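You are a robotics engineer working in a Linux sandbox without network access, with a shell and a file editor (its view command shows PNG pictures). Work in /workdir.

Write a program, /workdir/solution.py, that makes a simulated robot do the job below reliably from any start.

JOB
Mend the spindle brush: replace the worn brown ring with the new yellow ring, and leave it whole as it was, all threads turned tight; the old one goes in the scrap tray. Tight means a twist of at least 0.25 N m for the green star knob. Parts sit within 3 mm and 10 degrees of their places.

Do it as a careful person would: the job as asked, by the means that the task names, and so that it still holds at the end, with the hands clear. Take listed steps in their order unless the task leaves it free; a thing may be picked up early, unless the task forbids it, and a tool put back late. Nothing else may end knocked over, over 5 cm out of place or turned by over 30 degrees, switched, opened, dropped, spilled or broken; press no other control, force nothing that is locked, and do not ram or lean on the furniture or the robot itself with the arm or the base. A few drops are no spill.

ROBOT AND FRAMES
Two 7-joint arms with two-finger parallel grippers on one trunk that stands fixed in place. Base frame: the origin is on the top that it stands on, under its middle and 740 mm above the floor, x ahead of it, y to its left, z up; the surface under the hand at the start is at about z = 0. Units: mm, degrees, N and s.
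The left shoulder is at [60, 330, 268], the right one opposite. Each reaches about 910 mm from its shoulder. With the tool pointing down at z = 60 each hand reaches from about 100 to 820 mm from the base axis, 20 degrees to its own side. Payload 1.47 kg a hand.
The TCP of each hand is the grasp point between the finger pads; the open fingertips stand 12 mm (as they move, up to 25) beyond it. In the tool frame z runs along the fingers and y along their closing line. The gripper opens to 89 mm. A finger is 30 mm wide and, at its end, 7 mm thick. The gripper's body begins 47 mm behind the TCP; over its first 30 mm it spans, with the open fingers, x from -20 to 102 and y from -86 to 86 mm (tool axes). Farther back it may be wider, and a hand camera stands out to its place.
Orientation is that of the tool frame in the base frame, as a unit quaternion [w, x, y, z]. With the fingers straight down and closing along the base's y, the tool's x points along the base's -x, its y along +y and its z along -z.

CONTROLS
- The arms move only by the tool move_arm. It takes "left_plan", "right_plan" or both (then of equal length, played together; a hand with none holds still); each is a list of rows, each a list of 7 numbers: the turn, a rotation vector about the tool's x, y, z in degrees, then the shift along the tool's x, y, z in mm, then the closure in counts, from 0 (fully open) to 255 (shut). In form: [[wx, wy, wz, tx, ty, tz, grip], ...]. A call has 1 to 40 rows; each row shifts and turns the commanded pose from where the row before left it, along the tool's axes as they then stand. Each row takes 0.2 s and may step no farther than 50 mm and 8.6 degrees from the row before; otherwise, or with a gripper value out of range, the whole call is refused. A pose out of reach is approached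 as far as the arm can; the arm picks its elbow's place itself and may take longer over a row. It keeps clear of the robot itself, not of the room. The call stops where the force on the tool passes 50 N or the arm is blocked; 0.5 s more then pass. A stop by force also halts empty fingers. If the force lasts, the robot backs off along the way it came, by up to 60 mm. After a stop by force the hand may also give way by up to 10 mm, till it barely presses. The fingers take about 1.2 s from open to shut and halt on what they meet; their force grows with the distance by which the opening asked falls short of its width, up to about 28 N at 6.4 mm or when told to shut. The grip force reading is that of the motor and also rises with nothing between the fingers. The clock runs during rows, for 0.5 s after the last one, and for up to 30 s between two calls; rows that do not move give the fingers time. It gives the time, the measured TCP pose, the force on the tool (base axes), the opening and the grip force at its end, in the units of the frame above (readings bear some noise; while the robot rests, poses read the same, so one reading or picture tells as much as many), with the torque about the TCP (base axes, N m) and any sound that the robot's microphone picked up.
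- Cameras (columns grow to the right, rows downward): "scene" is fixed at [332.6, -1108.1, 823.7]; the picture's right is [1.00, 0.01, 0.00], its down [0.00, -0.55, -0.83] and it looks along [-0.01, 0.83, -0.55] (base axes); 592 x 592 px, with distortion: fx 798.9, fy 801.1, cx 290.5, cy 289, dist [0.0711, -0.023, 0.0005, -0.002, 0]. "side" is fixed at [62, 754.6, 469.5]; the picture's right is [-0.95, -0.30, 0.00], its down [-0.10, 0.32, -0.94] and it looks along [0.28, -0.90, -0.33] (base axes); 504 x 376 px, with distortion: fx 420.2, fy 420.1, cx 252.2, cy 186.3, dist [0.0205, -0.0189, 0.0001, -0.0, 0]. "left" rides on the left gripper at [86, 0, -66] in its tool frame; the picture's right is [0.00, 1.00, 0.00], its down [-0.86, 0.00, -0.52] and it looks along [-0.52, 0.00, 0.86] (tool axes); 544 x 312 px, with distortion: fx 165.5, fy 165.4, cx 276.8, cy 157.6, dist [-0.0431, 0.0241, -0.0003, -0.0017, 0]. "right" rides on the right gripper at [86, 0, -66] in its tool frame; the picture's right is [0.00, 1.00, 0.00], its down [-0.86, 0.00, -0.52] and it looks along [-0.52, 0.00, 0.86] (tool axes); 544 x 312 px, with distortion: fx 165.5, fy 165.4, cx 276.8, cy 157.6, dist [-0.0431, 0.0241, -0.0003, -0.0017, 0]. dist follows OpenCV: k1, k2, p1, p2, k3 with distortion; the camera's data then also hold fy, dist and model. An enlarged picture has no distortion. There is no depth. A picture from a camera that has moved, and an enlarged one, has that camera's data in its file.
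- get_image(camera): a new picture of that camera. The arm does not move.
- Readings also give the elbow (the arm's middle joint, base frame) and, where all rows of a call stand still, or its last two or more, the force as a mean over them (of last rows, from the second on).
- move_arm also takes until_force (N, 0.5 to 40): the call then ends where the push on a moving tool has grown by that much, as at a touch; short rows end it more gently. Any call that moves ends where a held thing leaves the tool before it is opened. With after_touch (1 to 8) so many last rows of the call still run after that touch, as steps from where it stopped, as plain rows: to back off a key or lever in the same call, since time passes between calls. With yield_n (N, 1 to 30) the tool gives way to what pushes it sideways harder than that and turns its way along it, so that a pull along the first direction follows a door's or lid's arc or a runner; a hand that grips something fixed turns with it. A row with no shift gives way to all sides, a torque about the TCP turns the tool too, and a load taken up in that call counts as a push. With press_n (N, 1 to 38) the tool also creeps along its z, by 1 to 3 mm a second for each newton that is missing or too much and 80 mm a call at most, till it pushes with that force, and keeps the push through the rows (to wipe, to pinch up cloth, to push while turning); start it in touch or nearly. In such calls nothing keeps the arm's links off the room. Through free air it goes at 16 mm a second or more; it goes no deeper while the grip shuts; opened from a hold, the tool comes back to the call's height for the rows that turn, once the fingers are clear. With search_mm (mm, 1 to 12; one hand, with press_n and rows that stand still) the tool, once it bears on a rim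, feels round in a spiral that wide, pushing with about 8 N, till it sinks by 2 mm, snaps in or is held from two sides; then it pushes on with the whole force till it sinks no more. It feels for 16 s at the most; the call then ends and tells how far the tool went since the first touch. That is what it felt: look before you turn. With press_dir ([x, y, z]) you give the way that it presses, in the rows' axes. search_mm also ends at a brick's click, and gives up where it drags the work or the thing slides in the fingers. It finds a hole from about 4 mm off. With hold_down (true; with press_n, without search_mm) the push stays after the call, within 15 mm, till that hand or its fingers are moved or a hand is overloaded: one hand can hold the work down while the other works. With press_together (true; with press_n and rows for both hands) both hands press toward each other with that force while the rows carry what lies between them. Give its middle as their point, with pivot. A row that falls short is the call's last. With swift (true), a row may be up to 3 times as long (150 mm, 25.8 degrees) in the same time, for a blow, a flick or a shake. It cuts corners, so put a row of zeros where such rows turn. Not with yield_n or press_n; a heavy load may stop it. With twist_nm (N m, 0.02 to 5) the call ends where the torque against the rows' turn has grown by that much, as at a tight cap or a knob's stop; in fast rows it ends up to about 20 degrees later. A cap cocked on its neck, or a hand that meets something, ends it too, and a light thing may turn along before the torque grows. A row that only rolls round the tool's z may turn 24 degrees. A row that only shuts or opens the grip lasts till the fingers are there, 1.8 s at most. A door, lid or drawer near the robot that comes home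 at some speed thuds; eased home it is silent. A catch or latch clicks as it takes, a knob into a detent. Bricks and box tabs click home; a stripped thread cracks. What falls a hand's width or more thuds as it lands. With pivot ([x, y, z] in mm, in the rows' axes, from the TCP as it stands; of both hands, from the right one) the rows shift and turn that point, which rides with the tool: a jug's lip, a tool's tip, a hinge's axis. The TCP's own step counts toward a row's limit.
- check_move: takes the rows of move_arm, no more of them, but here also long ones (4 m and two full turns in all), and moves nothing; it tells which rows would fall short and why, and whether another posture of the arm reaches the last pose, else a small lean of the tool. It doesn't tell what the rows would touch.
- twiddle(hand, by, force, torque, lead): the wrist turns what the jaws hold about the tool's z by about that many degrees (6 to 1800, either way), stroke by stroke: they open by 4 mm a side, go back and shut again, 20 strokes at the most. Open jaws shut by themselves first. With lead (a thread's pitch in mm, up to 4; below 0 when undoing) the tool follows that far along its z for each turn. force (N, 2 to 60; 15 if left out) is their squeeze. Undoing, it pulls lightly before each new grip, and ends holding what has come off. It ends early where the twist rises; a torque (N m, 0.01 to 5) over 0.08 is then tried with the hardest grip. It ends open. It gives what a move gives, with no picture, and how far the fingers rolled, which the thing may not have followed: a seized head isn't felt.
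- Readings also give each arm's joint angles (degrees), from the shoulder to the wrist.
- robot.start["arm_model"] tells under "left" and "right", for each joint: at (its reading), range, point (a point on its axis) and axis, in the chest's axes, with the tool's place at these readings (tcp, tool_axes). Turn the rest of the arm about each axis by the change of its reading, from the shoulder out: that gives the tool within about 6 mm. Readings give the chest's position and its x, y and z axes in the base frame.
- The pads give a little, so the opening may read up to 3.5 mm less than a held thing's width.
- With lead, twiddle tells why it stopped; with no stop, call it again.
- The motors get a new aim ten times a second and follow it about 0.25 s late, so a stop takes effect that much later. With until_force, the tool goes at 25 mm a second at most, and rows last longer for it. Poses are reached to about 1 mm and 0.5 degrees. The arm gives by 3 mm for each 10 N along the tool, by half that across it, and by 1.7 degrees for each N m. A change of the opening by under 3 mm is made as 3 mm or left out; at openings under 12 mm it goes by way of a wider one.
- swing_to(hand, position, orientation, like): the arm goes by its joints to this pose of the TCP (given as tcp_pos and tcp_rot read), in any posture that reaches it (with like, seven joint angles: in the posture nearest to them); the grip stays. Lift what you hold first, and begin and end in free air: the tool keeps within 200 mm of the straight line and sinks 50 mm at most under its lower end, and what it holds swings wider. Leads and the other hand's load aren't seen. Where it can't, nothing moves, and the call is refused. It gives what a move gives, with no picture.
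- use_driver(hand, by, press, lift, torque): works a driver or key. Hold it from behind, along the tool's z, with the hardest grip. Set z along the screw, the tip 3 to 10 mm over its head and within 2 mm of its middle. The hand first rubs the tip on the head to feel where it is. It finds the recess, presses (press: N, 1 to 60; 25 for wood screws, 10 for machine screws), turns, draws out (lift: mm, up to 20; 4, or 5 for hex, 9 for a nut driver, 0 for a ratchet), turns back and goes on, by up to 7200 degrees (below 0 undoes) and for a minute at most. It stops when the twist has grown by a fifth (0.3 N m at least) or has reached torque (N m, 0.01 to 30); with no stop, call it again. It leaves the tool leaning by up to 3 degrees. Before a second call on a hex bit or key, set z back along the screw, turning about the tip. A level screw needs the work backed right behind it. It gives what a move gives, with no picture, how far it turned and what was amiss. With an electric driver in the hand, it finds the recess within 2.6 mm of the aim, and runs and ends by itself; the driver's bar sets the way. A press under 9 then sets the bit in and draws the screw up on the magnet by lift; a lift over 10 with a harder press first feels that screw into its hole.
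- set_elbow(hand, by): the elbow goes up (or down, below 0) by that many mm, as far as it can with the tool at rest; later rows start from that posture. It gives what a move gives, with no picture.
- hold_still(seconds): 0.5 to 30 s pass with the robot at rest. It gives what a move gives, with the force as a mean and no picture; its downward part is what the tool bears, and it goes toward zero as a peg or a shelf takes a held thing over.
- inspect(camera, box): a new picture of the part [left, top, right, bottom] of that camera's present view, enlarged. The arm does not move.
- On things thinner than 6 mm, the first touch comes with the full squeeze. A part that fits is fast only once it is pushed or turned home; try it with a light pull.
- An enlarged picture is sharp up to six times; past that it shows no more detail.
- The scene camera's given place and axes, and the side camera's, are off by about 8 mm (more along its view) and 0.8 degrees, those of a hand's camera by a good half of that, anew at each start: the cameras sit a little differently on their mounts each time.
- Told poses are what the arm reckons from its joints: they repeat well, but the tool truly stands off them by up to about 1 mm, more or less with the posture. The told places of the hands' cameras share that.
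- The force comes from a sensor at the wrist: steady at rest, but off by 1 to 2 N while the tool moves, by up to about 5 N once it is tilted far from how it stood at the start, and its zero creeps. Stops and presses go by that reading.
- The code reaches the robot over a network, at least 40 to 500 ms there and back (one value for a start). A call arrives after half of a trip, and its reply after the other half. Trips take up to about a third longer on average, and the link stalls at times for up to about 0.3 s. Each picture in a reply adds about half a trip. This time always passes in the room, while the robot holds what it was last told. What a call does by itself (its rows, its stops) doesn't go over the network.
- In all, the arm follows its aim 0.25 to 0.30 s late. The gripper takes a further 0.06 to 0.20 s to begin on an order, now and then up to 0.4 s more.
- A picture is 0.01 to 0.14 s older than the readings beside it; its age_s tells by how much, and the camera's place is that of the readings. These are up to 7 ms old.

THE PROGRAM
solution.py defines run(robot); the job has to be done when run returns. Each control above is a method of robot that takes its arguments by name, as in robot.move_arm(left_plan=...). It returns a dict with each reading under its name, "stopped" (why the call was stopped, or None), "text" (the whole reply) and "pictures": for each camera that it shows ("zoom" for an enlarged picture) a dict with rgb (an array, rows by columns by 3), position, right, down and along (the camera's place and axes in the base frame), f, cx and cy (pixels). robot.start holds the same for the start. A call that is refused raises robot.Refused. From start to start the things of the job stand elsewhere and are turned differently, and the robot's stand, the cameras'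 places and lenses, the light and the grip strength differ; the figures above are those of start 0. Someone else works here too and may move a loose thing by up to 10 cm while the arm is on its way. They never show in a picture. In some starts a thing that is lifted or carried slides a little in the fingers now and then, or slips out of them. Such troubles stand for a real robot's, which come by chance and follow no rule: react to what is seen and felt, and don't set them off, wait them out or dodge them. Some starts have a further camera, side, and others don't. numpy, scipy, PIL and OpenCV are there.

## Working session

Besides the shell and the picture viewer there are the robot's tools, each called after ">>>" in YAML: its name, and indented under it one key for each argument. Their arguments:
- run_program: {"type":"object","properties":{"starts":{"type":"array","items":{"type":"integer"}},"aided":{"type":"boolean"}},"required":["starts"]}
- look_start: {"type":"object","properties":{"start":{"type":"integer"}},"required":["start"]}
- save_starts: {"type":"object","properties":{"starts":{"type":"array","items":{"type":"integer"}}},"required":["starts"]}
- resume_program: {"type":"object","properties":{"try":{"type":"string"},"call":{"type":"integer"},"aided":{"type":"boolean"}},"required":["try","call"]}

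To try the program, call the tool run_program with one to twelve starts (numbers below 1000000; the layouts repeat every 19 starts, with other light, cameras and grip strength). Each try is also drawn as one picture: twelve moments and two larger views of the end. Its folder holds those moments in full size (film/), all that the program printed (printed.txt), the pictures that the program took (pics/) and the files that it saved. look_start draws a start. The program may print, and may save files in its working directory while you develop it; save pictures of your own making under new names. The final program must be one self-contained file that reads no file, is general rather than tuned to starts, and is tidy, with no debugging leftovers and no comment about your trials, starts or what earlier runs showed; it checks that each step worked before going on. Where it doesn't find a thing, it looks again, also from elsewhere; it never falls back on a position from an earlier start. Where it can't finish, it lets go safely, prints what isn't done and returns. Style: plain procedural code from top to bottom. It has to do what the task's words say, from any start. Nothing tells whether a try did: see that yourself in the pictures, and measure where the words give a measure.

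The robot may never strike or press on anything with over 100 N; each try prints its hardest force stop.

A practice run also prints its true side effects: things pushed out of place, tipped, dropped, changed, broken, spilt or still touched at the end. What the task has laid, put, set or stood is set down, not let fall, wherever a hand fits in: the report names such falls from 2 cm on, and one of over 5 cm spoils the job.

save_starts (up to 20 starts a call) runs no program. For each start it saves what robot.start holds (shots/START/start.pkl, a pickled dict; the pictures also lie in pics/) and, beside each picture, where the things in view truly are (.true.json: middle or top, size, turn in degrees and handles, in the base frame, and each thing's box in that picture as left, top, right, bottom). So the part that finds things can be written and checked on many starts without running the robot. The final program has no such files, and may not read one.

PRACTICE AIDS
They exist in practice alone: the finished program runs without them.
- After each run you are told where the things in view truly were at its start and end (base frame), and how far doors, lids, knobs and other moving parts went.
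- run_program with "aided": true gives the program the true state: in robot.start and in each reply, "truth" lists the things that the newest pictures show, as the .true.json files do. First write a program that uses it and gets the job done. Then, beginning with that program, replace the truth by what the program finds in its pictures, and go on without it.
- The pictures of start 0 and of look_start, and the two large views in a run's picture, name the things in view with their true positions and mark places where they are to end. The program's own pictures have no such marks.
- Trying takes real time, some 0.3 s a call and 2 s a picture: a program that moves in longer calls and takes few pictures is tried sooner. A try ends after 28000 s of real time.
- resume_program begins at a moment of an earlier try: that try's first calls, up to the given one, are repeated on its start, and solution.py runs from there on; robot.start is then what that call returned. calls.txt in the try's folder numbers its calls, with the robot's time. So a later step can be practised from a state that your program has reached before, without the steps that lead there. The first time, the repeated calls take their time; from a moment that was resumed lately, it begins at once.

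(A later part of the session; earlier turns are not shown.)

```bash
cd /workdir && sed -n 860,1400p sol.py
```

```text
    position, facing = grip_pose(part, part.place, heading, tilt)
    if lower(hand, position, facing, 8) > 12 or apart(pose(hand)[0], position) > 4:
        job.blocked_grips.append((part.place, (hand, heading, tilt)))
        return False
    if part.mounted and part.kind == "white":
        note_shaft(part)
    set_opening(hand, 0)
    if not holds(hand, part):
        return False
    job.held = SimpleNamespace(part=part, hand=hand, heading=heading, tilt=tilt, yaw=part.yaw,
                               offset=facing.T @ (part.place - pose(hand)[0]) * (1, 0, 1))
    part.place, part.mounted = None, False
    rise(hand)
    return holds(hand, part)


def note_shaft(ring):
    """From a ring between the open fingers, refine the shaft's place and the turn of its square."""
    found = measure(close_up(job.hand, ring.place + [0, 0, ring.height], 70), ring, ring.place, 5)
    if found and ring.name not in job.shaft_views:
        job.shaft_views[ring.name] = found
        places, yaws = zip(*job.shaft_views.values())
        job.axis = at_height(np.mean(places, axis=0), 0)
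        job.shaft_yaw = yaws[0] + np.mean(wrap(np.array(yaws) - yaws[0], 90))
    ring.yaw = job.shaft_yaw


def approach(part, grip):
    """Bring the open hand down to just above the part; False if the arm does not get there."""
    hand, heading, tilt = grip
    if not reach(hand, grip_pose(part, at_height(part.place, CARRY), heading, tilt)):
        return False
    job.closure[hand] = closure_for(part.width + 20)
    z, step = (185, 8) if part.mounted else (LOOK - 2 * min(tilt, 0), 35)
    return move(hand, *grip_pose(part, at_height(part.place, z), heading, tilt), step=step)


def take(part, wanted):
    """Lift the part from wherever it is, with the grip that wanted(part) names if there is room."""
    misses = []
    for _ in range(20):
        if not part.mounted:
            grip = choose_grip(part, part.place, [wanted(part)] + all_grips())
        elif part.kind == "knob":
            grip = (job.hand, job.first_heading, 0)
        else:
            grip = (job.hand, job.heading, LEAN)
        if not grip:
            raise RuntimeError(f"there is no room to grip the {part.name}")
        hand, heading, tilt = grip
        planned = part.place
        if not approach(part, grip):
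            job.blocked_grips.append((planned, grip))
            continue
        if not part.mounted:
            found = measure(close_up(hand, planned + [0, 0, part.height], 110), part, planned, 35)
            if not found:
                misses.append(planned)
                look_for(part, hand, misses)
                continue
            part.place, part.yaw = found
            grip = choose_grip(part, part.place, [wanted(part), (hand, np.array([heading]), tilt)])
            if (not grip or grip[::2] != (hand, tilt) or abs(wrap(grip[1] - heading)) > 10
                    or apart(part.place, planned) > 15):
                continue
            heading = grip[1]
            move(hand, *grip_pose(part, at_height(part.place, 30), heading, tilt))
        if close_on(part, hand, heading, tilt):
            return
        look_for(part, hand)
    raise RuntimeError(f"the {part.name} cannot be picked up")


def carry_pose(underside, heading):
    """The tool's pose that puts the held part's underside at that point."""
    facing = attitude(heading, job.held.tilt)
    return underside - facing @ job.held.offset, facing


def carry(place, heading):
    """Carry the held part to a point; tells whether it got there, still in the fingers."""
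    hand, part = job.held.hand, job.held.part
    if not reach(hand, carry_pose(at_height(place, CARRY), heading)):
        return False
    if holds(hand, part) and place[2] != CARRY:
        return move(hand, *carry_pose(place, heading), step=25) and holds(hand, part)
    return holds(hand, part)


def release(place, heading, margin=20):
    held = job.held
    set_opening(held.hand, held.part.width + margin)
    held.part.place = place
    held.part.yaw = (held.yaw or 0) + heading - held.heading
    job.held = None
    rise(held.hand)


def set_down(place, heading, margin=20):
    """Lower the held part till it rests at the place and let go; False if it does not get there."""
    hand, part = job.held.hand, job.held.part
    if not carry(at_height(place, 36), heading):
        return False
    left = lower(hand, *carry_pose(place + [0, 0, 8], heading), 4)
    if left < 2 and holds(hand, part):
        left = lower(hand, *carry_pose(place - [0, 0, 8], heading), 4, step=2) - 16
    if left > 2 or not holds(hand, part):
        return False
    release(place, heading, margin)
    return True


def lay_aside(taker):
    """Lay the held part on the table within the taker's reach, or find it if it slips away."""
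    hand, part = job.held.hand, job.held.part
    for _ in range(4):
        place, heading = free_place(part, hand, job.held.tilt, taker)
        if set_down(place, heading):
            return
        if not holds(hand, part):
            look_for(part, hand)
            return
        job.blocked_grips.append((place, (hand, heading, job.held.tilt)))
    raise RuntimeError(f"the {part.name} cannot be laid down")


# ---------------------------------------------------------------- the steps of the job

def knob_is_free():
    """Pull lightly at the gripped knob; if its thread holds, come back down."""
    position, facing = job.aim[job.hand]
    if move(job.hand, position + [0, 0, 12], step=2, until_force=6):
        return True
    move(job.hand, position, facing)
    return False


def knob_pose(heading, raised=0):
    """The tool's pose for the knob on the spindle, raised that far from its seat."""
    return grip_pose(job.knob, at_height(job.knob_axis, job.knob.seat + raised), heading, 0)


def regrip_knob(heading, raised):
    """Open, roll the hand back to one end of its stroke and take the knob again."""
    hand, middle = job.hand, job.first_heading + job.stroke / 2
    set_opening(hand, 58)
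    roll(hand, wrap(heading_of(hand) - middle) + middle - heading)
    move(hand, *knob_pose(heading, raised))
    set_opening(hand, 0)
    if not holds(hand, job.knob):
        raise RuntimeError("the knob is not between the fingers")


def sight_knob():
    """Where the knob appears to be, seen at a slant from the pose that grips it on its seat."""
    hand, knob, heading = job.hand, job.knob, job.first_heading + job.stroke
    set_opening(hand, 70)
    above = reach(hand, knob_pose(heading, CARRY - knob.seat))
    if not above or lower(hand, *knob_pose(heading), 8) > 4:
        raise RuntimeError("the fingers do not get down to the knob")
    seat = at_height(job.knob_axis, knob.seat)
    seen = measure(close_up(hand, seat + [0, 0, knob.height], 80), knob, seat, 10)
    if not seen:
        raise RuntimeError("the knob is not to be seen between the fingers")
    return seen[0]


def unscrew_knob(turns):
    """Undo the knob, which holds for that many turns at least, and lay it on the table."""
    hand, knob = job.hand, job.knob
    for turned in range(0, 14 * 360, job.stroke):
        regrip_knob(job.first_heading, np.clip(PITCH * turned / 360 - 1, 0, THREAD))
        roll(hand, -job.stroke, lead=PITCH)
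        if turned + job.stroke > turns * 360 and knob_is_free():
            break
    else:
        raise RuntimeError("the knob does not come off")
    job.held = SimpleNamespace(part=knob, hand=hand, heading=heading_of(hand), tilt=0, yaw=0,
                               offset=np.array([0, 0, fingertip(knob.width) + 3]))
    knob.place, knob.mounted = None, False
    give_up_grip(knob)


def take_off(part):
    """Take the part off the spindle and lay it on the table."""
    for _ in range(5):
        if not part.mounted:
            return
        take(part, grips_for_mounting)
        lay_aside(job.hand)
    raise RuntimeError(f"the {part.name} stays on the spindle")


def look_at_tray(hand, heading):
    """Bring the tray's place up to date, looking past what the hand holds."""
    tray = job.tray
    before = tray.place
    for back in (100, 50, 0):
        view = carry_pose(at_height(before, CARRY) - back * direction(heading), heading)
        if (back == 0 or ease(hand, [view], 55)[0] > 5) and reach(hand, view):
            break
    places, scores = likeness(wide_picture(hand), tray, before, 160)
    if scores.max() > 0.6:
        tray.place = places[scores > scores.max() - 0.03].mean(0)
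    elif not search(tray, hand):
        raise RuntimeError("the scrap tray is lost")


def lies_in_tray(ring, hand):
    """Look down from where the hand is whether the ring lies within the tray."""
    picture = wide_picture(hand)
    places, scores = likeness(picture, job.tray, ring.place, 45)
    return scores.max() > 0.4 and likeness(picture, ring, ring.place, 25)[1].max() > 0.4


def scrap(ring):
    """Put the worn ring into the tray, by way of the table if only the other arm reaches it."""
    for _ in range(8):
        floor = at_height(job.tray.place, TRAY_FLOOR)
        grip = choose_grip(ring, floor, all_grips())
        if not grip:
            raise RuntimeError("neither arm reaches into the scrap tray")
        if not job.held:
            take(ring, lambda part: (grip[0], HEADINGS, grip[2]))
        hand = job.held.hand
        direct = choose_grip(ring, floor, [(hand, HEADINGS, job.held.tilt)])
        if not direct:
            lay_aside(grip[0])
            continue
        look_at_tray(hand, direct[1])
        if apart(job.tray.place, floor) < 25:
            if set_down(at_height(job.tray.place, TRAY_FLOOR), direct[1], margin=14):
                if lies_in_tray(ring, hand):
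                    return
        if job.held and not holds(hand, ring):
            look_for(ring, hand)
    raise RuntimeError("the brown ring does not get into the scrap tray")


def check_seat_in_hand(heading):
    """Measure how the held part sits in the fingers; False if it has slid too far to be used."""
    held = job.held
    position, facing = pose(held.hand)
    expected = position + facing @ held.offset
    picture = close_up(held.hand, expected + [0, 0, held.part.height], 70)
    place, yaw, score = fit_edges(picture, held.part.kind, expected, 6)
    if score < 0.25 or apart(place, expected) > 3.5:
        return False
    held.offset = facing.T @ (place - position)
    if held.part.kind in RINGS:
        held.yaw, held.heading = yaw, heading
    return True


def slide_on(attempt):
    """Thread the held part onto the spindle, down to its seat; tells whether it got there."""
    held = job.held
    hand, part, heading = held.hand, held.part, job.heading
    if not carry(at_height(job.axis, CARRY) - 50 * direction(heading), heading):
        return False
    if not check_seat_in_hand(heading):
        return False
    if part.kind in RINGS:
        turn = wrap(job.shaft_yaw - held.yaw, 90)
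        if abs(turn) > 12:
            return False
        heading += turn + (0, 0, 3, -3)[attempt % 4]
    move(hand, *carry_pose(at_height(job.axis, 200), heading))
    move(hand, *carry_pose(at_height(job.axis, 180), heading))
    left = lower(hand, *carry_pose(at_height(job.axis, part.seat + 5), heading), 8)
    if left < 3 and holds(hand, part):
        lower(hand, *carry_pose(at_height(job.axis, part.seat - 6), heading), 5, step=2)
    if left >= 3 or not holds(hand, part):
        return False
    release(at_height(job.axis, part.seat), heading)
    part.mounted = True
    return True


def fetch_for_mounting(part):
    """Get the part into the working hand with a grip that suits the spindle."""
    for _ in range(5):
        take(part, grips_for_mounting)
        hand, headings, tilt = grips_for_mounting(part)
        if (job.held.hand, job.held.tilt) == (hand, tilt):
            if abs(wrap(headings - job.held.heading)).min() < 10:
                return
        lay_aside(job.hand)
    raise RuntimeError(f"the {part.name} cannot be gripped as the spindle needs it")


def give_up_grip(part):
    """After a failed try: lay the part down for a fresh grip, or find it if it has slipped."""
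    rise(job.hand)
    if holds(job.hand, part):
        lay_aside(job.hand)
    else:
        look_for(part, job.hand)


def put_on(part):
    for attempt in range(8):
        fetch_for_mounting(part)
        if slide_on(attempt):
            return
        give_up_grip(part)
    raise RuntimeError(f"the {part.name} does not go onto the spindle")


def start_knob():
    """Set the held knob on the stud and turn it in a little; tells whether its thread holds."""
    hand, knob, heading = job.hand, job.knob, job.first_heading + job.stroke
    if not carry(at_height(job.knob_sight, CARRY), heading) or not check_seat_in_hand(heading):
        return False
    move(hand, *carry_pose(at_height(job.knob_sight, STUD_TOP + 8), heading))
    position, facing = carry_pose(at_height(job.knob_sight, knob.seat), heading)
    if lower(hand, position, facing, 4, step=1.5) > THREAD + 3 or not holds(hand, knob):
        return False
    for turned in range(0, 540, job.stroke):
        if turned:
            regrip_knob(heading, THREAD)
        move(hand, at_height(job.aim[hand][0], pose(hand)[0][2] - 1), facing)
        if not roll(hand, job.stroke, step=15, lead=PITCH, twist_nm=0.2):
            return False
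    return not knob_is_free()


def tighten_knob():
    """Run the knob down stroke by stroke and turn it tight; tells whether it sits on its seat."""
    hand, heading = job.hand, job.first_heading + job.stroke
    job.held = None
    for turned in range(540, 12 * 360, job.stroke):
        regrip_knob(heading, max(0, THREAD - PITCH * turned / 360))
        slack = job.reading[hand + "_moment"][2]
        if roll(hand, job.stroke, step=8, lead=PITCH, twist_nm=0.2):
            continue
        for _ in range(20):
            roll(hand, 1.5)
            if job.reading[hand + "_moment"][2] - slack > TIGHT:
                if command("hold_still", seconds=0.5)[hand + "_moment"][2] - slack > TIGHT:
                    return apart(sight_knob(), job.knob_sight) < 2
    raise RuntimeError("the knob does not get tight")


def screw_on_knob():
    for _ in range(6):
        fetch_for_mounting(job.knob)
        if not start_knob():
            give_up_grip(job.knob)
        elif tighten_knob():
            job.knob.mounted = True
            return
        else:
            unscrew_knob(0)
    raise RuntimeError("the knob's thread does not take")


def new_thing(name, kind, seat=None):
    return SimpleNamespace(name=name, kind=kind, seat=seat, width=SIZES[kind][0],
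                           height=SIZES[kind][1], place=None, yaw=None, mounted=False)


def prepare():
    """Find the things, choose the working hand and measure where the spindle stands."""
    pictures = survey()
    choose_rest()
    find_loose_things(pictures)
    choose_stance(SIDE)
    calibrate(OTHER[job.hand])
    calibrate(job.hand)
    # With the cameras' mounts known, the same pictures give better places.
    find_loose_things(pictures)
    choose_stance([job.hand])
    for part in job.stack:
        part.place, part.mounted = at_height(job.axis, part.seat), True
    job.knob_axis = job.axis
    job.knob_sight = sight_knob()


def begin(robot):
    """Set up what is known before the first look."""
    vars(job).update(robot=robot, reading=robot.start, axis=None, shaft_yaw=0, shaft_views={},
                     held=None, rest_poses={}, rest_angles={}, table_colour={},
                     blocked_grips=[], room=np.zeros(GRID.shape[:2]) - 100, mount={},
                     closure=dict.fromkeys(SIDE, 0), resting=dict.fromkeys(SIDE, False),
                     mount_error={hand: np.zeros(6) for hand in SIDE})
    job.aim = {hand: pose(hand) for hand in SIDE}
    for hand, (position, facing) in job.aim.items():
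        camera = robot.start["pictures"][hand]
        job.mount[hand] = (facing.T @ (camera["position"] - position), facing.T @ camera_axes(camera))
    job.stack = [new_thing(*entry) for entry in STACK]
    job.knob, job.brown = job.stack[0], job.stack[-1]
    job.yellow = new_thing("yellow ring", "yellow", job.brown.seat)
    job.tray = new_thing("scrap tray", "tray")
    job.things = [*job.stack, job.yellow, job.tray]


def let_go():
    """Lay down whatever is still held, as far as that can be done, and draw both hands clear."""
    with suppress(RuntimeError, job.robot.Refused):
        if job.held:
            rise(job.held.hand)
            lay_aside(job.held.hand)
    for hand in SIDE:
        with suppress(RuntimeError, job.robot.Refused):
            if job.held and job.held.hand == hand and holds(hand, job.held.part):
                lower(hand, at_height(pose(hand)[0], 10), None, 4)
            set_opening(hand, 80)
            rise(hand)


def run(robot):
    begin(robot)
    undone = ["the brown ring is not in the scrap tray", "the yellow ring is not on the spindle",
              "the brush is not whole", "the knob is not tight"]
    try:
        prepare()
        unscrew_knob(5)
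        for part in job.stack[:-1]:
            take_off(part)
        scrap(job.brown)
        undone.pop(0)
        put_on(job.yellow)
        undone.pop(0)
        for part in reversed(job.stack[1:-1]):
            put_on(part)
        screw_on_knob()
        undone.clear()
        rest(job.hand)
    except (RuntimeError, robot.Refused) as trouble:
        print(f"Stopped: {trouble}.")
        let_go()
    if undone:
        print("Not done: " + "; ".join(undone) + ".")
    else:
        print("The brush is mended and the worn ring is in the scrap tray.")
```

```bash
cd /workdir && cat dev/hooks.py dev/resume.py dev/sum.sh dev/build.sh dev/ed.py; ls dev runs | head -150
```

```text
# ======================= development hooks (not part of the program)
import time as _time, functools as _ft, traceback as _tb
np.set_printoptions(precision=1, suppress=True, linewidth=250)
_log = open('log.txt', 'w'); _depth = [0]; _truth = {}
def _w(*a):
    print('%6.1f %s' % (job.reading['clock'] if hasattr(job,'reading') else 0, ' ' * _depth[0]), *a, file=_log, flush=True)
def _s(v):
    if isinstance(v, SimpleNamespace): return getattr(v, 'name', 'pic')
    if isinstance(v, np.ndarray): return str(np.round(v, 1)) if v.size < 9 and v.ndim<2 else '_'
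    if isinstance(v, (tuple, list)): return '(' + ','.join(_s(x) for x in v[:4]) + ')'
    if isinstance(v, (float, np.floating)): return '%.2f' % v
    return '' if callable(v) else str(v)
def _wrap(name, enter=True, extra=None):
    f = globals()[name]
    @_ft.wraps(f)
    def g(*a, **k):
        if enter: _w('>', name, *map(_s, a))
        _depth[0] += 1
        try: r = f(*a, **k)
        except Exception as e:
            _w('!', name, repr(e)); raise
        finally: _depth[0] -= 1
        if r is not None or extra or not enter: _w('<', name, *([] if enter else map(_s, a)), '=', _s(r), extra(a, r) if extra else '')
        return r
    globals()[name] = g
_command = command; _n = [0]
def command(name, **k):
    try: r = _command(name, **k); _n[0] += 1
    except job.robot.Refused as e:
        _w('REFUSED', _n[0], name, str(e)[:200]); raise
    if 'truth' in r and r.get('pictures'): _truth['t'] = r['truth']
    h = k.get('hand') or k.get('camera') or ('left' if 'left_plan' in k else 'right')
    if name in ('move_arm', 'swing_to'):
        _w('.', _n[0], name[:2], h[0], np.array(r[h + '_tcp_pos']), 'F', np.array(r[h + '_force']), 'Mz', r[h + '_moment'][2], 'w', r[h + '_width'], 'J', *np.round(r[h + '_joint angles']).astype(int), (r['stopped'] or '')[:110], *[l for l in r['text'].split('\n') if 'sound' in l or 'heard' in l])
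    else: _w('.', _n[0], name)
    return r
def _vs(kind, place):
    key = {'knob': 'knob', 'flange': 'flange', 'spacer': 'spacer'}.get(kind, kind)
    c = [t for t in _truth.get('t', []) if key in t['name'] and 'centre' in t]
    if not c: return ''
    t = min(c, key=lambda t: np.linalg.norm(np.array(t['centre']) - place - [0, 0, SIZES[kind][1] / 2]))
    return 'ERR %s yaw %s tilt %s' % (place + [0, 0, SIZES[kind][1] / 2] - t['centre'], t['yaw'], t.get('tilt'))
for _f in 'survey take lay_aside scrap put_on slide_on start_knob tighten_knob unscrew_knob search look_for on_spindle look_at_tray set_down give_up_grip rest'.split(): _wrap(_f)
for _f in 'choose_grip free_place lower check_seat_in_hand knob_is_free measure'.split(): _wrap(_f, False)
_wrap('spot', False, lambda a, r: _s(a[1].place))
_wrap('likeness', False, lambda a, r: '%.2f %s' % (r[1].max(), r[0][r[1].argmax()]))
_wrap('fit_edges', False, lambda a, r: _vs(a[1], r[0]))
_wrap('calibrate', True, lambda a, r: '%s %s' % (job.mount_error[a[0]], job.axis))
_wrap('solve_mount', False)
_wrap('note_shaft', False, lambda a, r: '%s %.1f' % (job.axis, job.shaft_yaw))
_wrap('choose_stance', False, lambda a, r: (job.hand, job.heading, job.first_heading, job.stroke))
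import pickle as _pk, base64 as _b64, zlib as _z
def _checkpoint(name):
    f = globals()[name]
    def g(*a):
        state = {k: v for k, v in vars(job).items() if k not in ('robot', 'reading')}
        _pk.dump((state, a), open('state_%03d_%s.pkl' % (_n[0], name), 'wb'))
        return f(*a)
    globals()[name] = g
for _f in 'unscrew_knob take_off scrap put_on screw_on_knob start_knob tighten_knob'.split(): _checkpoint(_f)
def _restore(robot, blob):
    state, a = _pk.loads(_z.decompress(_b64.b64decode(blob)))
    vars(job).update(state, robot=robot, reading=robot.start)
    for h in SIDE:
        robot.start.setdefault('pictures', {}).setdefault(h, dict(rgb=np.zeros((312, 544, 3), 'uint8'), position=[0, 0, 0], right=[1, 0, 0], down=[0, 1, 0], along=[0, 0, 1], f=165.5, cx=276.8, cy=157.6, fy=165.4, dist=[-0.0431, 0.0241, -0.0003, -0.0017, 0]))
    return a
_wrap('sight_knob', False); _wrap('lies_in_tray', False); _wrap('let_go')
_travel = travel
def travel(hand, goal):
    r = _travel(hand, goal)
    if not r: _w('! travel', hand, goal[0])
    return r
_run = run
def run(robot):
    try: _run(robot)
    except Exception: _w(_tb.format_exc()); raise
    _w('END')
# usage: python3 dev/resume.py statefile body.py  -> solution.py
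import sys,base64,zlib
blob=base64.b64encode(zlib.compress(open(sys.argv[1],'rb').read())).decode()
body=open(sys.argv[2]).read()
open('/workdir/solution.py','w').write(open('/workdir/sol.py').read()+open('/workdir/dev/hooks.py').read()+'\n_BLOB=%r\ndef _run(robot):\n    args=_restore(robot,_BLOB)\n'%blob+''.join('    '+l+'\n' for l in body.split('\n')))
# summary of notable events in run folders
for d in "$@"; do echo "== $d $(cat $d/printed.txt | tr '\n' ' ')"; grep "False\|! \|> look_for\|> search\|on_spindle\|give_up\|Error\|N$\|sound\|heard\|force on the tool pass\|blocked\|> slide_on [1-9]\|> let_go" $d/log.txt | grep -v "knob_is_free\|give_up_grip knob" | cut -c1-150 | sed 's/  */ /g' | head -${N:-14}; done
cd /workdir; cat sol.py dev/hooks.py "$@" > solution.py; python3 -c "import ast;ast.parse(open('solution.py').read())"
import re
class Ed:
    def __init__(s): s.t=open('/workdir/sol.py').read()
    def rep(s,a,b):
        assert s.t.count(a)==1,(s.t.count(a),a); s.t=s.t.replace(a,b)
    def fn(s,name,new):
        m=re.search(r'^def %s\(.*?(?=^\n\n(def |# ---)|\Z)'%name,s.t,re.S|re.M); assert m,name
        s.t=s.t[:m.start()]+(new.strip('\n')+'\n' if new else '')+s.t[m.end()+(0 if new else 2):]
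    def save(s): compile(s.t,'sol','exec'); open('/workdir/sol.py','w').write(s.t)
dev:
build.sh
cover.py
e1.py
e10.py
e11.py
e12.py
e13.py
e14.py
e15.py
e16.py
e2.py
e3.py
e4.py
e5.py
e6.py
e7.py
e8.py
e9.py
ed.py
hooks.py
kin.py
ld.py
lib0.py
mont.py
off1.py
probe.py
resume.py
sol_v1.py
sum.sh
t1.py
t10.py
t11.py
t12.py
t13.py
t14.py
t15.py
t16.py
t17.py
t18.py
t2.py
t3.py
t4.py
t5.py
t6.py
t7.py
t8.py
t9.py
truth.py
v0.py

runs:
002_start0
003_start0
004_start0
005_start1
005_start10
005_start11
005_start12
005_start2
005_start3
005_start4
005_start5
005_start6
005_start7
005_start8
005_start9
006_start0
006_start13
006_start14
006_start15
006_start16
006_start17
006_start18
007_start0
008_start0
009_start1
009_start3
010_start3
011_start3
012_start0
012_start1
012_start3
012_start7
013_start1
014_start21
014_start23
014_start24
014_start25
014_start27
014_start28
014_start29
014_start30
015_start0
016_start0
016_start1
017_start31
017_start32
017_start33
017_start40
017_start43
017_start44
017_start47
017_start49
018_start33
019_start33
020_start33
021_start32
022_start32
023_start32
024_start32
025_start32
026_start34
026_start35
026_start36
026_start37
026_start38
026_start39
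026_start42
026_start45
026_start46
026_start48
026_start51
026_start52
```

```bash
cd /workdir && ls runs/026_start37 | head -30; grep -v "likeness\|> rest\|< measure" runs/026_start37/log.txt | sed -n '/unscrew_knob/,$p' | cut -c1-220 | head -120
```

```text
calls.txt
film
film.png
log.txt
pics
printed.txt
solution.py
state_046_unscrew_knob.pkl
  73.3  > unscrew_knob 5
  74.9   . 47 mo l [222.9 129.8 181.5] F [0.2 0.2 0.2] Mz 0.0 w 58.4 J 51 -42 0 160 0 62 155 
  78.4   . 48 mo l [223.5 129.6 180.7] F [0.4 0.4 0.1] Mz -0.02 w 58.4 J 118 -75 -53 155 -50 90 -112 
  79.2   . 49 mo l [223.2 129.7 180.5] F [0.1 0.2 0.4] Mz -0.01 w 58.4 J 118 -75 -53 155 -50 90 -112 
  80.6   . 50 mo l [223.3 130.  181.1] F [ 1.6 -1.2  0.2] Mz -0.12 w 38.1 J 118 -75 -53 155 -50 90 -112 
  84.0   . 51 mo l [223.3 130.  182. ] F [5.1 4.9 2.7] Mz -0.04 w 38.1 J 52 -42 -1 160 0 62 156 
  86.1   . 52 mo l [223.3 129.9 181.9] F [0.2 0.2 0.3] Mz -0.01 w 58.1 J 51 -42 0 160 0 62 156 
  89.5   . 53 mo l [223.2 130.1 182.1] F [0.2 0.  0.5] Mz -0.02 w 58.1 J 118 -75 -53 155 -50 91 -112 
  90.3   . 54 mo l [223.  129.9 181. ] F [0.3 0.2 0.3] Mz -0.01 w 58.1 J 118 -75 -53 155 -50 91 -111 
  92.3   . 55 mo l [223.2 130.  181.1] F [-0.5  3.7  1.5] Mz 0.03 w 41.6 J 118 -75 -53 155 -50 91 -111 
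  95.8   . 56 mo l [223.3 130.3 182.3] F [1.  6.1 3.6] Mz -0.05 w 38.8 J 51 -42 -1 160 0 62 157 
  97.4   . 57 mo l [223.3 130.3 182.2] F [0.5 0.2 0.4] Mz -0.01 w 58.4 J 51 -42 -1 160 0 62 157 
 100.8   . 58 mo l [223.4 129.9 182.3] F [0.6 0.3 0.5] Mz -0.01 w 58.4 J 118 -75 -53 155 -50 91 -111 
 101.6   . 59 mo l [223.4 129.8 182.5] F [0.5 0.1 0.4] Mz -0.01 w 58.4 J 118 -75 -53 155 -50 91 -111 
 103.0   . 60 mo l [223.4 129.9 182.6] F [3.2 1.5 0.3] Mz -0.04 w 42.0 J 118 -75 -53 155 -50 91 -111 
 106.5   . 61 mo l [223.2 129.9 183.9] F [4.4 2.9 1.6] Mz -0.06 w 42.0 J 51 -42 0 160 0 62 156 
 108.1   . 62 mo l [223.2 129.9 183.9] F [0.3 0.1 0.5] Mz -0.02 w 58.8 J 51 -42 0 160 0 62 156 
 111.5   . 63 mo l [222.9 129.1 183.2] F [0.3 0.1 0.5] Mz -0.01 w 58.8 J 119 -75 -53 155 -50 91 -111 
 112.3   . 64 mo l [223.  129.6 183.1] F [0.4 0.2 0.3] Mz -0.01 w 58.8 J 119 -75 -53 155 -50 91 -111 
 114.3   . 65 mo l [223.1 129.9 183.3] F [0.3 0.3 0.4] Mz 0.0 w 42.7 J 119 -75 -53 155 -50 91 -111 
 117.7   . 66 mo l [223.3 130.  184.4] F [3.9 2.7 1.9] Mz -0.05 w 42.7 J 51 -42 0 160 0 62 156 
 119.4   . 67 mo l [223.3 130.  184.4] F [0.4 0.2 0.4] Mz -0.01 w 58.1 J 51 -42 0 160 0 62 156 
 122.9   . 68 mo l [223.2 129.8 184.7] F [0.4 0.3 0.5] Mz -0.01 w 58.1 J 118 -75 -52 155 -50 91 -112 
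 123.7   . 69 mo l [223.2 129.8 184.1] F [0.4 0.1 0.3] Mz -0.01 w 58.1 J 118 -75 -52 155 -50 91 -111 
 125.7   . 70 mo l [223.3 130.  184.2] F [0.6 0.1 0.5] Mz -0.02 w 40.2 J 118 -75 -52 155 -50 91 -111 
 129.1   . 71 mo l [223.2 130.  185.2] F [4.3 2.6 1.6] Mz -0.05 w 39.2 J 51 -42 0 160 0 63 156 
 130.7   . 72 mo l [223.2 130.  185.1] F [ 0.5 -0.1  0.4] Mz -0.01 w 58.1 J 51 -42 0 160 0 63 156 
 134.2   . 73 mo l [223.4 129.3 185.4] F [0.2 0.2 0.4] Mz -0.01 w 58.1 J 119 -75 -52 154 -50 91 -111 
 135.0   . 74 mo l [223.4 129.6 185.6] F [0.3 0.1 0.3] Mz -0.01 w 58.1 J 119 -75 -52 154 -50 91 -111 
 137.1   . 75 mo l [223.4 129.9 185.8] F [3.1 1.8 0.3] Mz -0.01 w 39.9 J 119 -75 -52 154 -50 91 -111 
 140.6   . 76 mo l [223.  130.9 187.1] F [0.9 5.2 3.2] Mz -0.04 w 38.8 J 50 -42 0 159 0 63 156 
 141.8    . 77 mo l [222.9 130.9 187.1] F [-1.   2.8  2.6] Mz -0.01 w 38.8 J 50 -42 0 159 0 63 156 stopped in row 4 (left hand): the force on the tool changed by as much as was asked; the commanded pose now li
 142.7    . 78 mo l [223.  130.9 187.1] F [-2.1 13.2  8.5] Mz 0.04 w 38.8 J 50 -42 0 159 0 63 156 
 142.7   < knob_is_free = False 
 144.3   . 79 mo l [223.  130.9 187. ] F [0.6 0.1 0.1] Mz -0.01 w 58.4 J 50 -42 0 159 0 63 156 
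 147.7   . 80 mo l [223.4 127.8 186.1] F [ 0.4  0.1 -0.2] Mz 0.0 w 58.4 J 119 -75 -52 154 -50 91 -112 
 148.5   . 81 mo l [223.4 127.8 186.1] F [0.4 0.1 0. ] Mz 0.0 w 58.4 J 119 -75 -52 154 -50 91 -112 
 150.7   . 82 mo l [224.5 129.3 186.6] F [4.8 6.2 0.9] Mz -0.06 w 42.0 J 118 -74 -52 154 -49 91 -112 
 154.2   . 83 mo l [222.8 131.4 187.8] F [ 0.5 11.5  4.7] Mz -0.02 w 38.8 J 50 -42 0 159 0 64 155 
 156.0    . 84 mo l [223.6 128.2 195.5] F [-0.6  1.   7.3] Mz 0.0 w 38.8 J 50 -42 0 158 1 64 155 stopped in row 6 (left hand): the force on the tool changed by as much as was asked; the commanded pose now li
 156.8    . 85 mo l [223.7 126.8 194. ] F [-1.6  1.  18.2] Mz 0.01 w 38.5 J 50 -42 1 158 1 64 155 
 156.8   < knob_is_free = False 
 158.7   . 86 mo l [223.6 126.9 194.1] F [0.4 0.1 0.3] Mz -0.01 w 58.1 J 50 -42 1 158 1 64 155  heard: thud
 162.1   . 87 mo l [222.7 129.8 183.8] F [0.8 0.1 0.2] Mz -0.01 w 58.1 J 118 -74 -52 155 -50 90 -112 
 162.9   . 88 mo l [222.2 129.4 187.7] F [0.5 0.  0.2] Mz -0.02 w 58.1 J 118 -74 -51 154 -49 91 -112 
 164.7   . 89 mo l [222.6 130.1 187.5] F [1.7 2.7 0.5] Mz -0.01 w 7.7 J 118 -74 -51 154 -49 91 -112 
 164.7   ! unscrew_knob RuntimeError('the knob is not between the fingers')
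 164.7  > let_go
 166.5   . 90 mo l [222.8 129.4 187.2] F [0.6 0.1 0.1] Mz -0.01 w 80.5 J 118 -74 -52 154 -49 90 -112 
 167.9   . 91 mo l [221.7 129.6 243. ] F [0.4 0.1 0.2] Mz -0.01 w 80.5 J 120 -72 -44 147 -42 96 -112 
 169.0   . 92 mo r [ 349.7 -252.2  469.4] F [-0.4 -0.6  0.1] Mz 0.0 w 80.5 J 17 -27 -1 102 0 105 -134 
 169.0  END
```

```bash
cd /workdir && sed -n '74,90p' runs/026_start37/calls.txt | cut -c1-400; grep -rh "commanded pose now" runs/00[2-9]*/ 2>/dev/null | cut -c1-500 | sort | uniq | head -5; grep -c "" runs/026_start37/calls.txt
```

```text
74 135.0 s move_arm
75 137.1 s move_arm
76 140.6 s move_arm
77 141.8 s move_arm
78 142.7 s move_arm
79 144.3 s move_arm
80 147.7 s move_arm
81 148.5 s move_arm
82 150.7 s move_arm
83 154.2 s move_arm
84 156.0 s move_arm
85 156.8 s move_arm
86 158.7 s move_arm
87 162.1 s move_arm
88 162.9 s move_arm
89 164.7 s move_arm
90 166.5 s move_arm
 145.0    . 74 mo l [223.2 129.9 182. ] F [-0.6  1.  -0.7] Mz 0.03 w 38.7 J 51 -42 0 160 0 62 156 stopped in row 4 (left hand): the force on the tool changed by as much as was asked; the commanded pose now li
 156.4    . 72 mo l [ 223.  -120.4  181.9] F [-0.1 -0.1 -0.2] Mz 0.05 w 42.7 J 48 5 23 119 -2 56 162 stopped in row 4 (left hand): the force on the tool changed by as much as was asked; the commanded pose now li
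 159.1    . 81 mo l [222.7 130.5 190.7] F [0.1 1.  0.1] Mz 0.0 w 38.7 J 49 -42 2 158 1 64 156 stopped in row 5 (left hand): the force on the tool changed by as much as was asked; the commanded pose now li
 179.9      . 84 mo l [ 335.6 -175.8   27.1] F [ 0.2 -0.2  0.4] Mz 0.0 w 41.6 J 61 36 0 102 0 42 152 stopped in row 7 (left hand): the force on the tool changed by as much as was asked; the commanded pose now li
 181.2      . 85 mo l [ 335.7 -176.    27.1] F [-0.1  0.1  0.5] Mz 0.0 w 41.6 J 61 36 0 102 0 42 152 stopped in row 3 (left hand): the force on the tool changed by as much as was asked; the commanded pose now li
92
```

```bash
cd /workdir && for d in runs/026_start{34,35,36,38,39,42,45,46,48,51,52}; do echo == $d; grep "choose_stance" $d/log.txt | tail -1; grep -B4 "knob_is_free" $d/log.txt | cut -c1-150 | sed -n '1,30p' | grep -v "^--" | awk 'NR<=15' ; done | cut -c1-140 | head -150
```

```text
== runs/026_start34
  59.9  < choose_stance (left) = None ('left', np.int64(60), np.int64(150), np.int64(315))
 137.7   . 67 mo l [173.2 180.1 185.7] F [-1.7 -2.5  0.2] Mz 0.02 w 39.6 J 127 -101 -44 162 -49 113 -97 
 141.1   . 68 mo l [173.  180.1 186.5] F [0.1 0.7 0.4] Mz 0.03 w 38.8 J 48 -64 5 168 4 76 153 
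 142.3    . 69 mo l [173.  180.1 186.5] F [-0.1  0.  -0.1] Mz 0.04 w 38.8 J 47 -64 5 168 5 76 153 stopped in row 3 (left hand): the force on
 143.1    . 70 mo l [173.1 180.1 186.5] F [-3.5 -1.8 -0.1] Mz 0.03 w 38.8 J 47 -64 5 168 5 76 153 
 143.1   < knob_is_free = False 
 148.6   . 73 mo l [174.3 180.6 186. ] F [-0.3  0.1 -0.2] Mz 0.0 w 58.4 J 127 -101 -44 162 -48 113 -97 
 150.6   . 74 mo l [173.4 179.7 186.5] F [-3.1 -2.2  0.2] Mz 0.02 w 42.0 J 127 -101 -44 162 -48 113 -97 
 154.0   . 75 mo l [173.6 179.8 187.5] F [-2.7 -1.3 -0.1] Mz 0.0 w 42.0 J 47 -64 5 168 5 76 153 
 155.8    . 76 mo l [173.9 180.4 199.7] F [ 0.   0.  -0.6] Mz 0.0 w 42.0 J 47 -64 5 166 4 78 153 
 155.8   < knob_is_free = True 
 545.6   . 289 mo l [172.7 180.8 188.2] F [-4.6 -0.5  2.4] Mz 0.0 w 42.0 J 48 -64 5 168 4 76 153 
 550.6   . 290 mo l [172.4 180.2 187. ] F [-3.   1.   4.7] Mz 0.04 w 42.0 J 128 -100 -44 162 -48 114 -97 
 552.0    . 291 mo l [172.5 180.3 187. ] F [-3.2 -1.8  0.9] Mz 0.04 w 42.0 J 127 -100 -44 162 -48 113 -97 stopped in row 4 (left hand): the 
 552.8    . 292 mo l [172.4 180.3 187. ] F [-6.  -2.7  3.7] Mz -0.05 w 42.0 J 127 -100 -44 162 -48 113 -96 
 552.8   < knob_is_free = False 
== runs/026_start35
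  69.9  < choose_stance (left) = None ('left', np.int64(45), np.int64(150), np.int64(315))
 144.5   . 72 mo l [223.2  79.8 185. ] F [-0.1  0.2  0.1] Mz 0.04 w 39.1 J 120 -57 -54 150 -44 77 -114 
 148.0   . 73 mo l [223.1  80.5 186.4] F [-0.1  0.2  0.2] Mz 0.0 w 38.8 J 55 -32 1 153 1 59 161 
 149.3    . 74 mo l [223.1  80.5 186.4] F [ 0.  -0.1 -0.5] Mz 0.05 w 38.8 J 55 -32 1 153 1 59 161 stopped in row 3 (left hand): the force on
 150.3    . 75 mo l [223.1  80.4 186.4] F [1.7 4.  0.8] Mz 0.03 w 38.8 J 55 -32 1 153 1 59 161 
 150.3   < knob_is_free = False 
 156.7   . 78 mo l [222.9  79.2 186.9] F [ 0.2  0.2 -0.2] Mz 0.01 w 58.3 J 120 -57 -53 150 -44 77 -114 
 158.8   . 79 mo l [223.3  80.  186.8] F [ 2.7  2.  -0.4] Mz -0.02 w 42.0 J 120 -57 -53 150 -44 77 -114 
 162.3   . 80 mo l [223.   79.5 188. ] F [1.1 0.1 0.6] Mz 0.01 w 41.2 J 55 -32 2 153 1 59 161 
 164.3    . 81 mo l [222.9  79.4 199.3] F [ 0.1  0.3 -0.7] Mz 0.0 w 41.2 J 55 -33 2 152 1 61 161 
 164.3   < knob_is_free = True 
 581.8   . 297 mo l [223.5  79.6 188. ] F [3.2 2.  1.9] Mz -0.04 w 40.1 J 55 -32 2 153 1 59 161 
 587.0   . 298 mo l [223.7  79.7 186.4] F [ 3.7 -2.1 -0.4] Mz 0.03 w 38.8 J 120 -57 -54 150 -44 77 -115 
 588.2    . 299 mo l [223.7  79.7 186.4] F [ 3.   1.2 -0.2] Mz -0.01 w 38.8 J 120 -57 -54 150 -44 77 -115 stopped in row 2 (left hand): the 
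 589.1    . 300 mo l [223.8  79.7 186.4] F [ 6.  -1.1 -0.3] Mz -0.01 w 38.8 J 120 -57 -54 150 -43 77 -115 
 589.1   < knob_is_free = False 
== runs/026_start36
  74.7  < choose_stance (left) = None ('left', np.int64(-150), np.int64(135), np.int64(315))
 157.4   . 72 mo l [223.   30.2 185.5] F [0.1 0.2 0.2] Mz 0.01 w 41.2 J 113 -33 -48 145 -27 62 -141 
 161.6   . 73 mo l [223.2  30.  186.7] F [-0.5  0.3  0.4] Mz 0.04 w 38.9 J 57 -23 5 146 2 56 150 
 163.0    . 74 mo l [223.2  30.  186.7] F [ 0.2  0.  -0.5] Mz 0.04 w 38.9 J 57 -23 5 146 2 56 150 stopped in row 3 (left hand): the force on
 164.0    . 75 mo l [223.2  30.  186.7] F [ 3.  -2.  -1.1] Mz 0.04 w 38.9 J 56 -23 5 146 2 56 150 
 164.0   < knob_is_free = False 
 170.3   . 78 mo l [221.8  30.6 186.4] F [ 0.1 -0.1  0.2] Mz 0.0 w 58.3 J 113 -33 -47 145 -27 62 -141 
 172.5   . 79 mo l [222.2  30.9 186.4] F [0.1 0.4 0.7] Mz 0.03 w 42.0 J 113 -33 -47 145 -26 62 -141 
 176.1   . 80 mo l [222.8  31.  187.7] F [1.9 0.1 0.3] Mz 0.0 w 42.0 J 56 -22 5 146 3 57 149 
 178.1    . 81 mo l [222.   30.1 199.4] F [-0.2  0.2 -0.5] Mz -0.01 w 42.0 J 56 -23 5 144 3 59 149 
 178.1   < knob_is_free = True 
 612.1   . 291 mo l [222.9  30.6 188.5] F [-0.7  0.9  2.7] Mz -0.03 w 40.9 J 55 -23 6 146 3 56 149 
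 617.3   . 292 mo l [223.7  29.6 187.1] F [-0.8 -5.6  1.3] Mz -0.04 w 38.9 J 112 -33 -47 145 -27 62 -141 
 618.5    . 293 mo l [223.6  29.6 186.9] F [ 2.6 -0.7  0.2] Mz 0.0 w 38.9 J 112 -33 -47 145 -27 62 -142 stopped in row 2 (left hand): the fo
 619.5    . 294 mo l [223.5  29.7 186.7] F [ 5.4 -7.1  0.2] Mz 0.0 w 38.9 J 112 -33 -46 145 -27 62 -141 
 619.5   < knob_is_free = False 
== runs/026_start38
  64.2  < choose_stance (right) = None ('right', np.int64(150), np.int64(-105), np.int64(315))
 135.6   . 72 mo r [ 222.8 -120.2  185.8] F [-0.2  0.4  0.5] Mz 0.03 w 39.6 J -14 -71 52 154 48 88 112 
 139.0   . 73 mo r [ 222.3 -120.6  186.8] F [-5.3  1.2  2.6] Mz -0.03 w 38.9 J 53 -40 -1 158 -1 62 -158 
 140.2    . 74 mo r [ 222.2 -120.6  186.8] F [-0.8  0.1  0. ] Mz 0.05 w 38.9 J 53 -40 -1 158 -1 62 -157 stopped in row 3 (right hand): the f
 141.0    . 75 mo r [ 222.3 -120.6  186.8] F [-8.   0.6  1.7] Mz 0.03 w 38.9 J 53 -40 -1 158 -1 62 -157 
 141.0   < knob_is_free = False 
 146.9   . 78 mo r [ 224.4 -119.8  186.6] F [0.2 0.4 0. ] Mz 0.02 w 58.3 J -15 -71 52 154 49 88 111 
 148.8   . 79 mo r [ 223.3 -119.2  187. ] F [-1.6  2.8  0. ] Mz 0.01 w 42.1 J -14 -71 52 153 48 88 111 
 152.2   . 80 mo r [ 223.7 -120.   188.1] F [-1.7  3.   0.8] Mz 0.0 w 42.1 J 54 -40 -2 158 -1 62 -157 
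 154.0    . 81 mo r [ 224.1 -120.3  199.5] F [ 0.3  0.4 -0.3] Mz 0.01 w 42.1 J 54 -41 -1 156 -1 64 -157 
 154.0   < knob_is_free = True 
 584.2   . 329 mo r [ 222.8 -120.4  188.2] F [-0.3 -0.7  2.4] Mz -0.04 w 41.0 J 54 -41 -2 158 -1 62 -156 
 589.6   . 330 mo r [ 223.2 -119.9  186.3] F [ 2.6  3.4 -0.1] Mz 0.03 w 39.2 J -14 -71 52 154 49 88 111 
 590.8    . 331 mo r [ 223.2 -119.9  186.3] F [0.7 0.7 0.3] Mz -0.03 w 39.2 J -14 -71 52 154 49 88 111 stopped in row 3 (right hand): the fo
 591.6    . 332 mo r [ 223.2 -119.8  186.3] F [ 2.3  4.3 -0.4] Mz -0.04 w 39.2 J -14 -71 52 154 49 88 111 
 591.6   < knob_is_free = False 
== runs/026_start39
  64.4  < choose_stance (left) = None ('left', np.int64(-180), np.int64(135), np.int64(315))
 139.1   . 71 mo l [ 223.1 -119.8  185.1] F [-0.4  0.4  0.6] Mz -0.01 w 42.8 J 28 6 43 119 -5 57 -152 
 142.5   . 72 mo l [ 222.9 -119.7  186.3] F [0.1 0.1 0.3] Mz 0.0 w 42.8 J 44 5 27 119 -2 57 162 
 143.7    . 73 mo l [ 222.9 -119.7  186.3] F [-0.1  0.2 -0.1] Mz 0.04 w 42.8 J 44 5 27 119 -2 57 162 stopped in row 3 (left hand): the force
 144.5    . 74 mo l [ 222.9 -119.6  186.3] F [ 1.6 -2.3 -0.8] Mz 0.04 w 42.8 J 44 5 27 119 -2 57 162 
 144.5   < knob_is_free = False 
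 149.8   . 77 mo l [ 222.2 -119.5  186.6] F [-0.4  0.   0.1] Mz 0.0 w 58.4 J 29 6 42 119 -4 57 -152 
 151.7   . 78 mo l [ 222.4 -119.2  186.8] F [-0.3  0.2  0.2] Mz 0.0 w 41.6 J 29 6 42 119 -4 57 -152 
 155.1   . 79 mo l [ 222.6 -119.2  187.8] F [1.6 1.4 0.3] Mz 0.0 w 41.6 J 43 4 28 119 -3 57 162 
 156.9    . 80 mo l [ 222.8 -119.8  199.4] F [-0.3  0.1 -0.3] Mz -0.01 w 41.6 J 43 4 28 118 -2 59 161 
 156.9   < knob_is_free = True 
 600.7   . 327 mo l [ 223.  -119.3  187.9] F [-0.9  1.1  2.9] Mz 0.03 w 41.6 J 51 4 19 119 -2 56 161 
 605.7   . 328 mo l [ 222.9 -119.5  186.5] F [-0.5  0.3  3.4] Mz 0.03 w 41.2 J 47 4 23 119 -2 56 -154 
 607.0    . 329 mo l [ 222.9 -119.5  186.5] F [-0.1 -0.4  0.6] Mz 0.01 w 41.2 J 47 4 23 119 -2 56 -154 stopped in row 3 (left hand): the for
 607.8    . 330 mo l [ 222.9 -119.5  186.5] F [ 1.5 -1.2  1.9] Mz 0.01 w 41.2 J 47 4 23 119 -2 56 -154 
 607.8   < knob_is_free = False 
== runs/026_start42
  89.1  < choose_stance (left) = None ('left', np.int64(45), np.int64(135), np.int64(315))
 167.4   . 78 mo l [173.6 129.7 185.8] F [-1.4 -4.6 -0.2] Mz 0.03 w 40.1 J 128 -83 -49 158 -49 97 -114 
 171.0   . 79 mo l [172.9 129.4 186.6] F [-6.3 -0.6  2.3] Mz -0.02 w 38.8 J 56 -51 4 163 4 67 147 
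 172.2    . 80 mo l [172.9 129.4 186.6] F [-1.1 -0.3  0.8] Mz 0.05 w 38.8 J 56 -51 4 163 4 67 147 stopped in row 3 (left hand): the force on
 173.2    . 81 mo l [172.9 129.4 186.6] F [-7.2 -4.7 -0.2] Mz 0.06 w 38.8 J 56 -51 4 163 4 67 147 
 173.2   < knob_is_free = False 
 179.7   . 84 mo l [174.1 130.9 186.3] F [ 0.2 -0.2  0.3] Mz 0.02 w 58.5 J 128 -83 -49 158 -49 98 -114 
 181.9   . 85 mo l [173.  129.8 186.6] F [-4.4 -5.   0. ] Mz 0.04 w 42.2 J 128 -83 -49 158 -49 98 -114 
 185.5   . 86 mo l [173.5 130.2 187.9] F [-4.6 -2.4  0.5] Mz 0.02 w 42.2 J 56 -50 4 163 4 68 146 
 187.4    . 87 mo l [175.1 131.2 199.7] F [-0.1 -0.3 -0.5] Mz 0.01 w 42.2 J 55 -51 4 161 3 70 146 
 187.4   < knob_is_free = True 
 570.4   . 291 mo l [173.1 131.  188.2] F [-4.5  2.4  3.1] Mz -0.03 w 42.2 J 56 -51 4 163 4 68 147 
 575.5   . 292 mo l [172.5 130.4 187.2] F [-4.  -0.4  3.8] Mz 0.03 w 41.5 J 128 -84 -49 158 -49 98 -114 
 576.9    . 293 mo l [172.5 130.3 187.2] F [0.  0.2 0.2] Mz -0.04 w 41.5 J 128 -84 -49 158 -49 98 -114 stopped in row 4 (left hand): the for
 577.9    . 294 mo l [172.6 130.3 187.2] F [-8.  -3.1  3.1] Mz 0.04 w 41.5 J 128 -84 -49 158 -49 98 -114 
 577.9   < knob_is_free = False 
== runs/026_start45
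  80.5  < choose_stance (left) = None ('left', np.int64(-150), np.int64(165), np.int64(315))
 158.7   . 80 mo l [215.4 181.5 185.4] F [-0.3 -0.1  0.2] Mz 0.01 w 42.0 J 113 -90 -48 160 -50 103 -97 
 162.1   . 81 mo l [214.  182.3 186.3] F [-7.9  3.8  3.4] Mz -0.05 w 38.9 J 40 -55 4 165 3 70 161 
 163.4    . 82 mo l [214.1 182.2 186.3] F [-7.2  3.8  1.6] Mz 0.03 w 38.9 J 40 -55 4 165 3 70 161 stopped in row 4 (left hand): the force on
 164.2    . 83 mo l [214.1 182.3 186.3] F [-10.5   5.7   3.7] Mz -0.04 w 38.9 J 40 -55 4 165 3 70 161 
 164.2   < knob_is_free = False 
 172.4   . 87 mo l [216.5 181.3 186.4] F [-0.7  3.5  0.9] Mz 0.01 w 42.0 J 113 -90 -47 160 -50 103 -97 
 176.0   . 88 mo l [213.1 183.7 187.7] F [-13.8  11.4   7.4] Mz -0.06 w 38.9 J 39 -55 4 165 3 71 161 
 177.3    . 89 mo l [213.1 183.6 187.8] F [-0.9  0.2  0.3] Mz 0.04 w 38.9 J 39 -55 4 165 4 71 161 stopped in row 4 (left hand): the force on
 178.1    . 90 mo l [213.1 183.6 187.7] F [-10.3   8.7   4.5] Mz 0.02 w 38.9 J 39 -55 4 165 4 71 160 
 178.1   < knob_is_free = False 
 184.0   . 93 mo l [215.7 182.2 187.4] F [-0.1  0.2 -0.2] Mz 0.0 w 58.4 J 113 -90 -47 160 -50 104 -97 
 185.9   . 94 mo l [215.5 181.2 187.6] F [-0.2  0.1  0.2] Mz 0.0 w 42.0 J 114 -90 -48 159 -49 104 -97 
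 189.3   . 95 mo l [215.1 181.1 188.1] F [-1.1 -2.9 -0.7] Mz 0.01 w 42.0 J 39 -55 4 165 4 70 160 
 191.1    . 96 mo l [215.  181.7 200.5] F [-0.1  0.1 -0.5] Mz 0.0 w 42.0 J 39 -56 4 163 4 72 160 
 191.1   < knob_is_free = True 
== runs/026_start46
  90.9  < choose_stance (left) = None ('left', np.int64(-165), np.int64(135), np.int64(315))
 181.7   . 71 mo l [ 223.8 -120.7  186.2] F [-0.2  0.1  0.4] Mz 0.0 w 42.4 J 32 6 39 119 -4 57 -152 
 185.7   . 72 mo l [ 223.3 -120.7  187.1] F [0.2 0.6 0.3] Mz -0.03 w 42.4 J 46 5 25 119 -2 57 162 
 187.4    . 73 mo l [ 223.2 -120.7  187.1] F [ 0.   0.2 -0.3] Mz 0.01 w 42.4 J 46 5 25 119 -2 57 162 stopped in row 3 (left hand): the force
 188.7    . 74 mo l [ 223.3 -120.7  187.1] F [0.1 0.4 0.3] Mz -0.04 w 42.4 J 46 5 25 119 -2 57 162 
 188.7   < knob_is_free = False 
 195.5   . 77 mo l [ 223.1 -119.9  186.6] F [0.  0.  0.2] Mz 0.0 w 58.0 J 31 5 40 119 -4 57 -151 
 197.9   . 78 mo l [ 223.3 -119.8  186.7] F [-0.2  0.1  0.4] Mz 0.01 w 42.4 J 31 5 40 119 -4 57 -151 
 201.8   . 79 mo l [ 223.2 -119.8  187.8] F [-0.1  0.2  0.3] Mz 0.0 w 42.4 J 44 5 26 119 -2 57 162 
 204.2    . 80 mo l [ 223.1 -119.9  200.2] F [-0.3 -0.1 -0.1] Mz 0.0 w 42.4 J 44 4 26 118 -2 59 162 
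 204.2   < knob_is_free = True 
 702.7   . 296 mo l [ 223.2 -120.1  188.3] F [ 2.9 -0.4  1.8] Mz 0.0 w 39.5 J 52 4 19 119 -1 57 161 
 708.2   . 297 mo l [ 223.3 -120.2  187.1] F [3.6 0.6 1.7] Mz 0.02 w 39.1 J 46 5 25 119 -2 57 -154 
 709.9    . 298 mo l [ 223.3 -120.2  187.1] F [1.6 0.3 0.4] Mz -0.01 w 39.1 J 45 5 25 119 -2 57 -154 stopped in row 3 (left hand): the force
 711.1    . 299 mo l [ 223.2 -120.2  187.1] F [2.7 0.4 1.8] Mz -0.04 w 39.1 J 46 4 25 119 -2 57 -153 
 711.1   < knob_is_free = False 
== runs/026_start48
  84.0  < choose_stance (left) = None ('left', np.int64(-150), np.int64(135), np.int64(315))
 175.5   . 72 mo l [222.8  30.6 186.3] F [-0.4  0.1  0.6] Mz 0.01 w 41.2 J 113 -33 -47 145 -27 62 -141 
 179.4   . 73 mo l [222.8  30.5 186.7] F [-0.5 -0.1  0.7] Mz -0.04 w 40.7 J 56 -23 6 146 2 56 149 
 180.9    . 74 mo l [222.8  30.5 186.7] F [-0.5  0.   0.1] Mz 0.03 w 40.7 J 56 -23 6 146 2 56 149 stopped in row 3 (left hand): the force on
 182.1    . 75 mo l [222.9  30.6 186.7] F [-0.3  0.6  0.2] Mz -0.03 w 40.7 J 55 -22 6 146 3 56 149 
 182.1   < knob_is_free = False 
 188.6   . 78 mo l [222.7  30.6 186.2] F [-0.4  0.1  0.3] Mz 0.0 w 58.4 J 112 -32 -46 145 -26 62 -142 
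 191.0   . 79 mo l [222.8  30.7 186.4] F [-0.5  0.2  0.7] Mz -0.02 w 42.8 J 112 -32 -46 145 -26 62 -142 
 194.7   . 80 mo l [222.7  30.7 187.2] F [0.2 0.8 0.5] Mz 0.0 w 42.8 J 55 -22 6 146 3 57 149 
 196.9    . 81 mo l [222.7  30.7 200. ] F [-0.3  0.3  0.3] Mz 0.0 w 42.8 J 55 -24 6 145 3 59 149 
 196.9   < knob_is_free = True 
== runs/026_start51
  78.8  < choose_stance (left) = None ('left', np.int64(90), np.int64(-180), np.int64(315))
```

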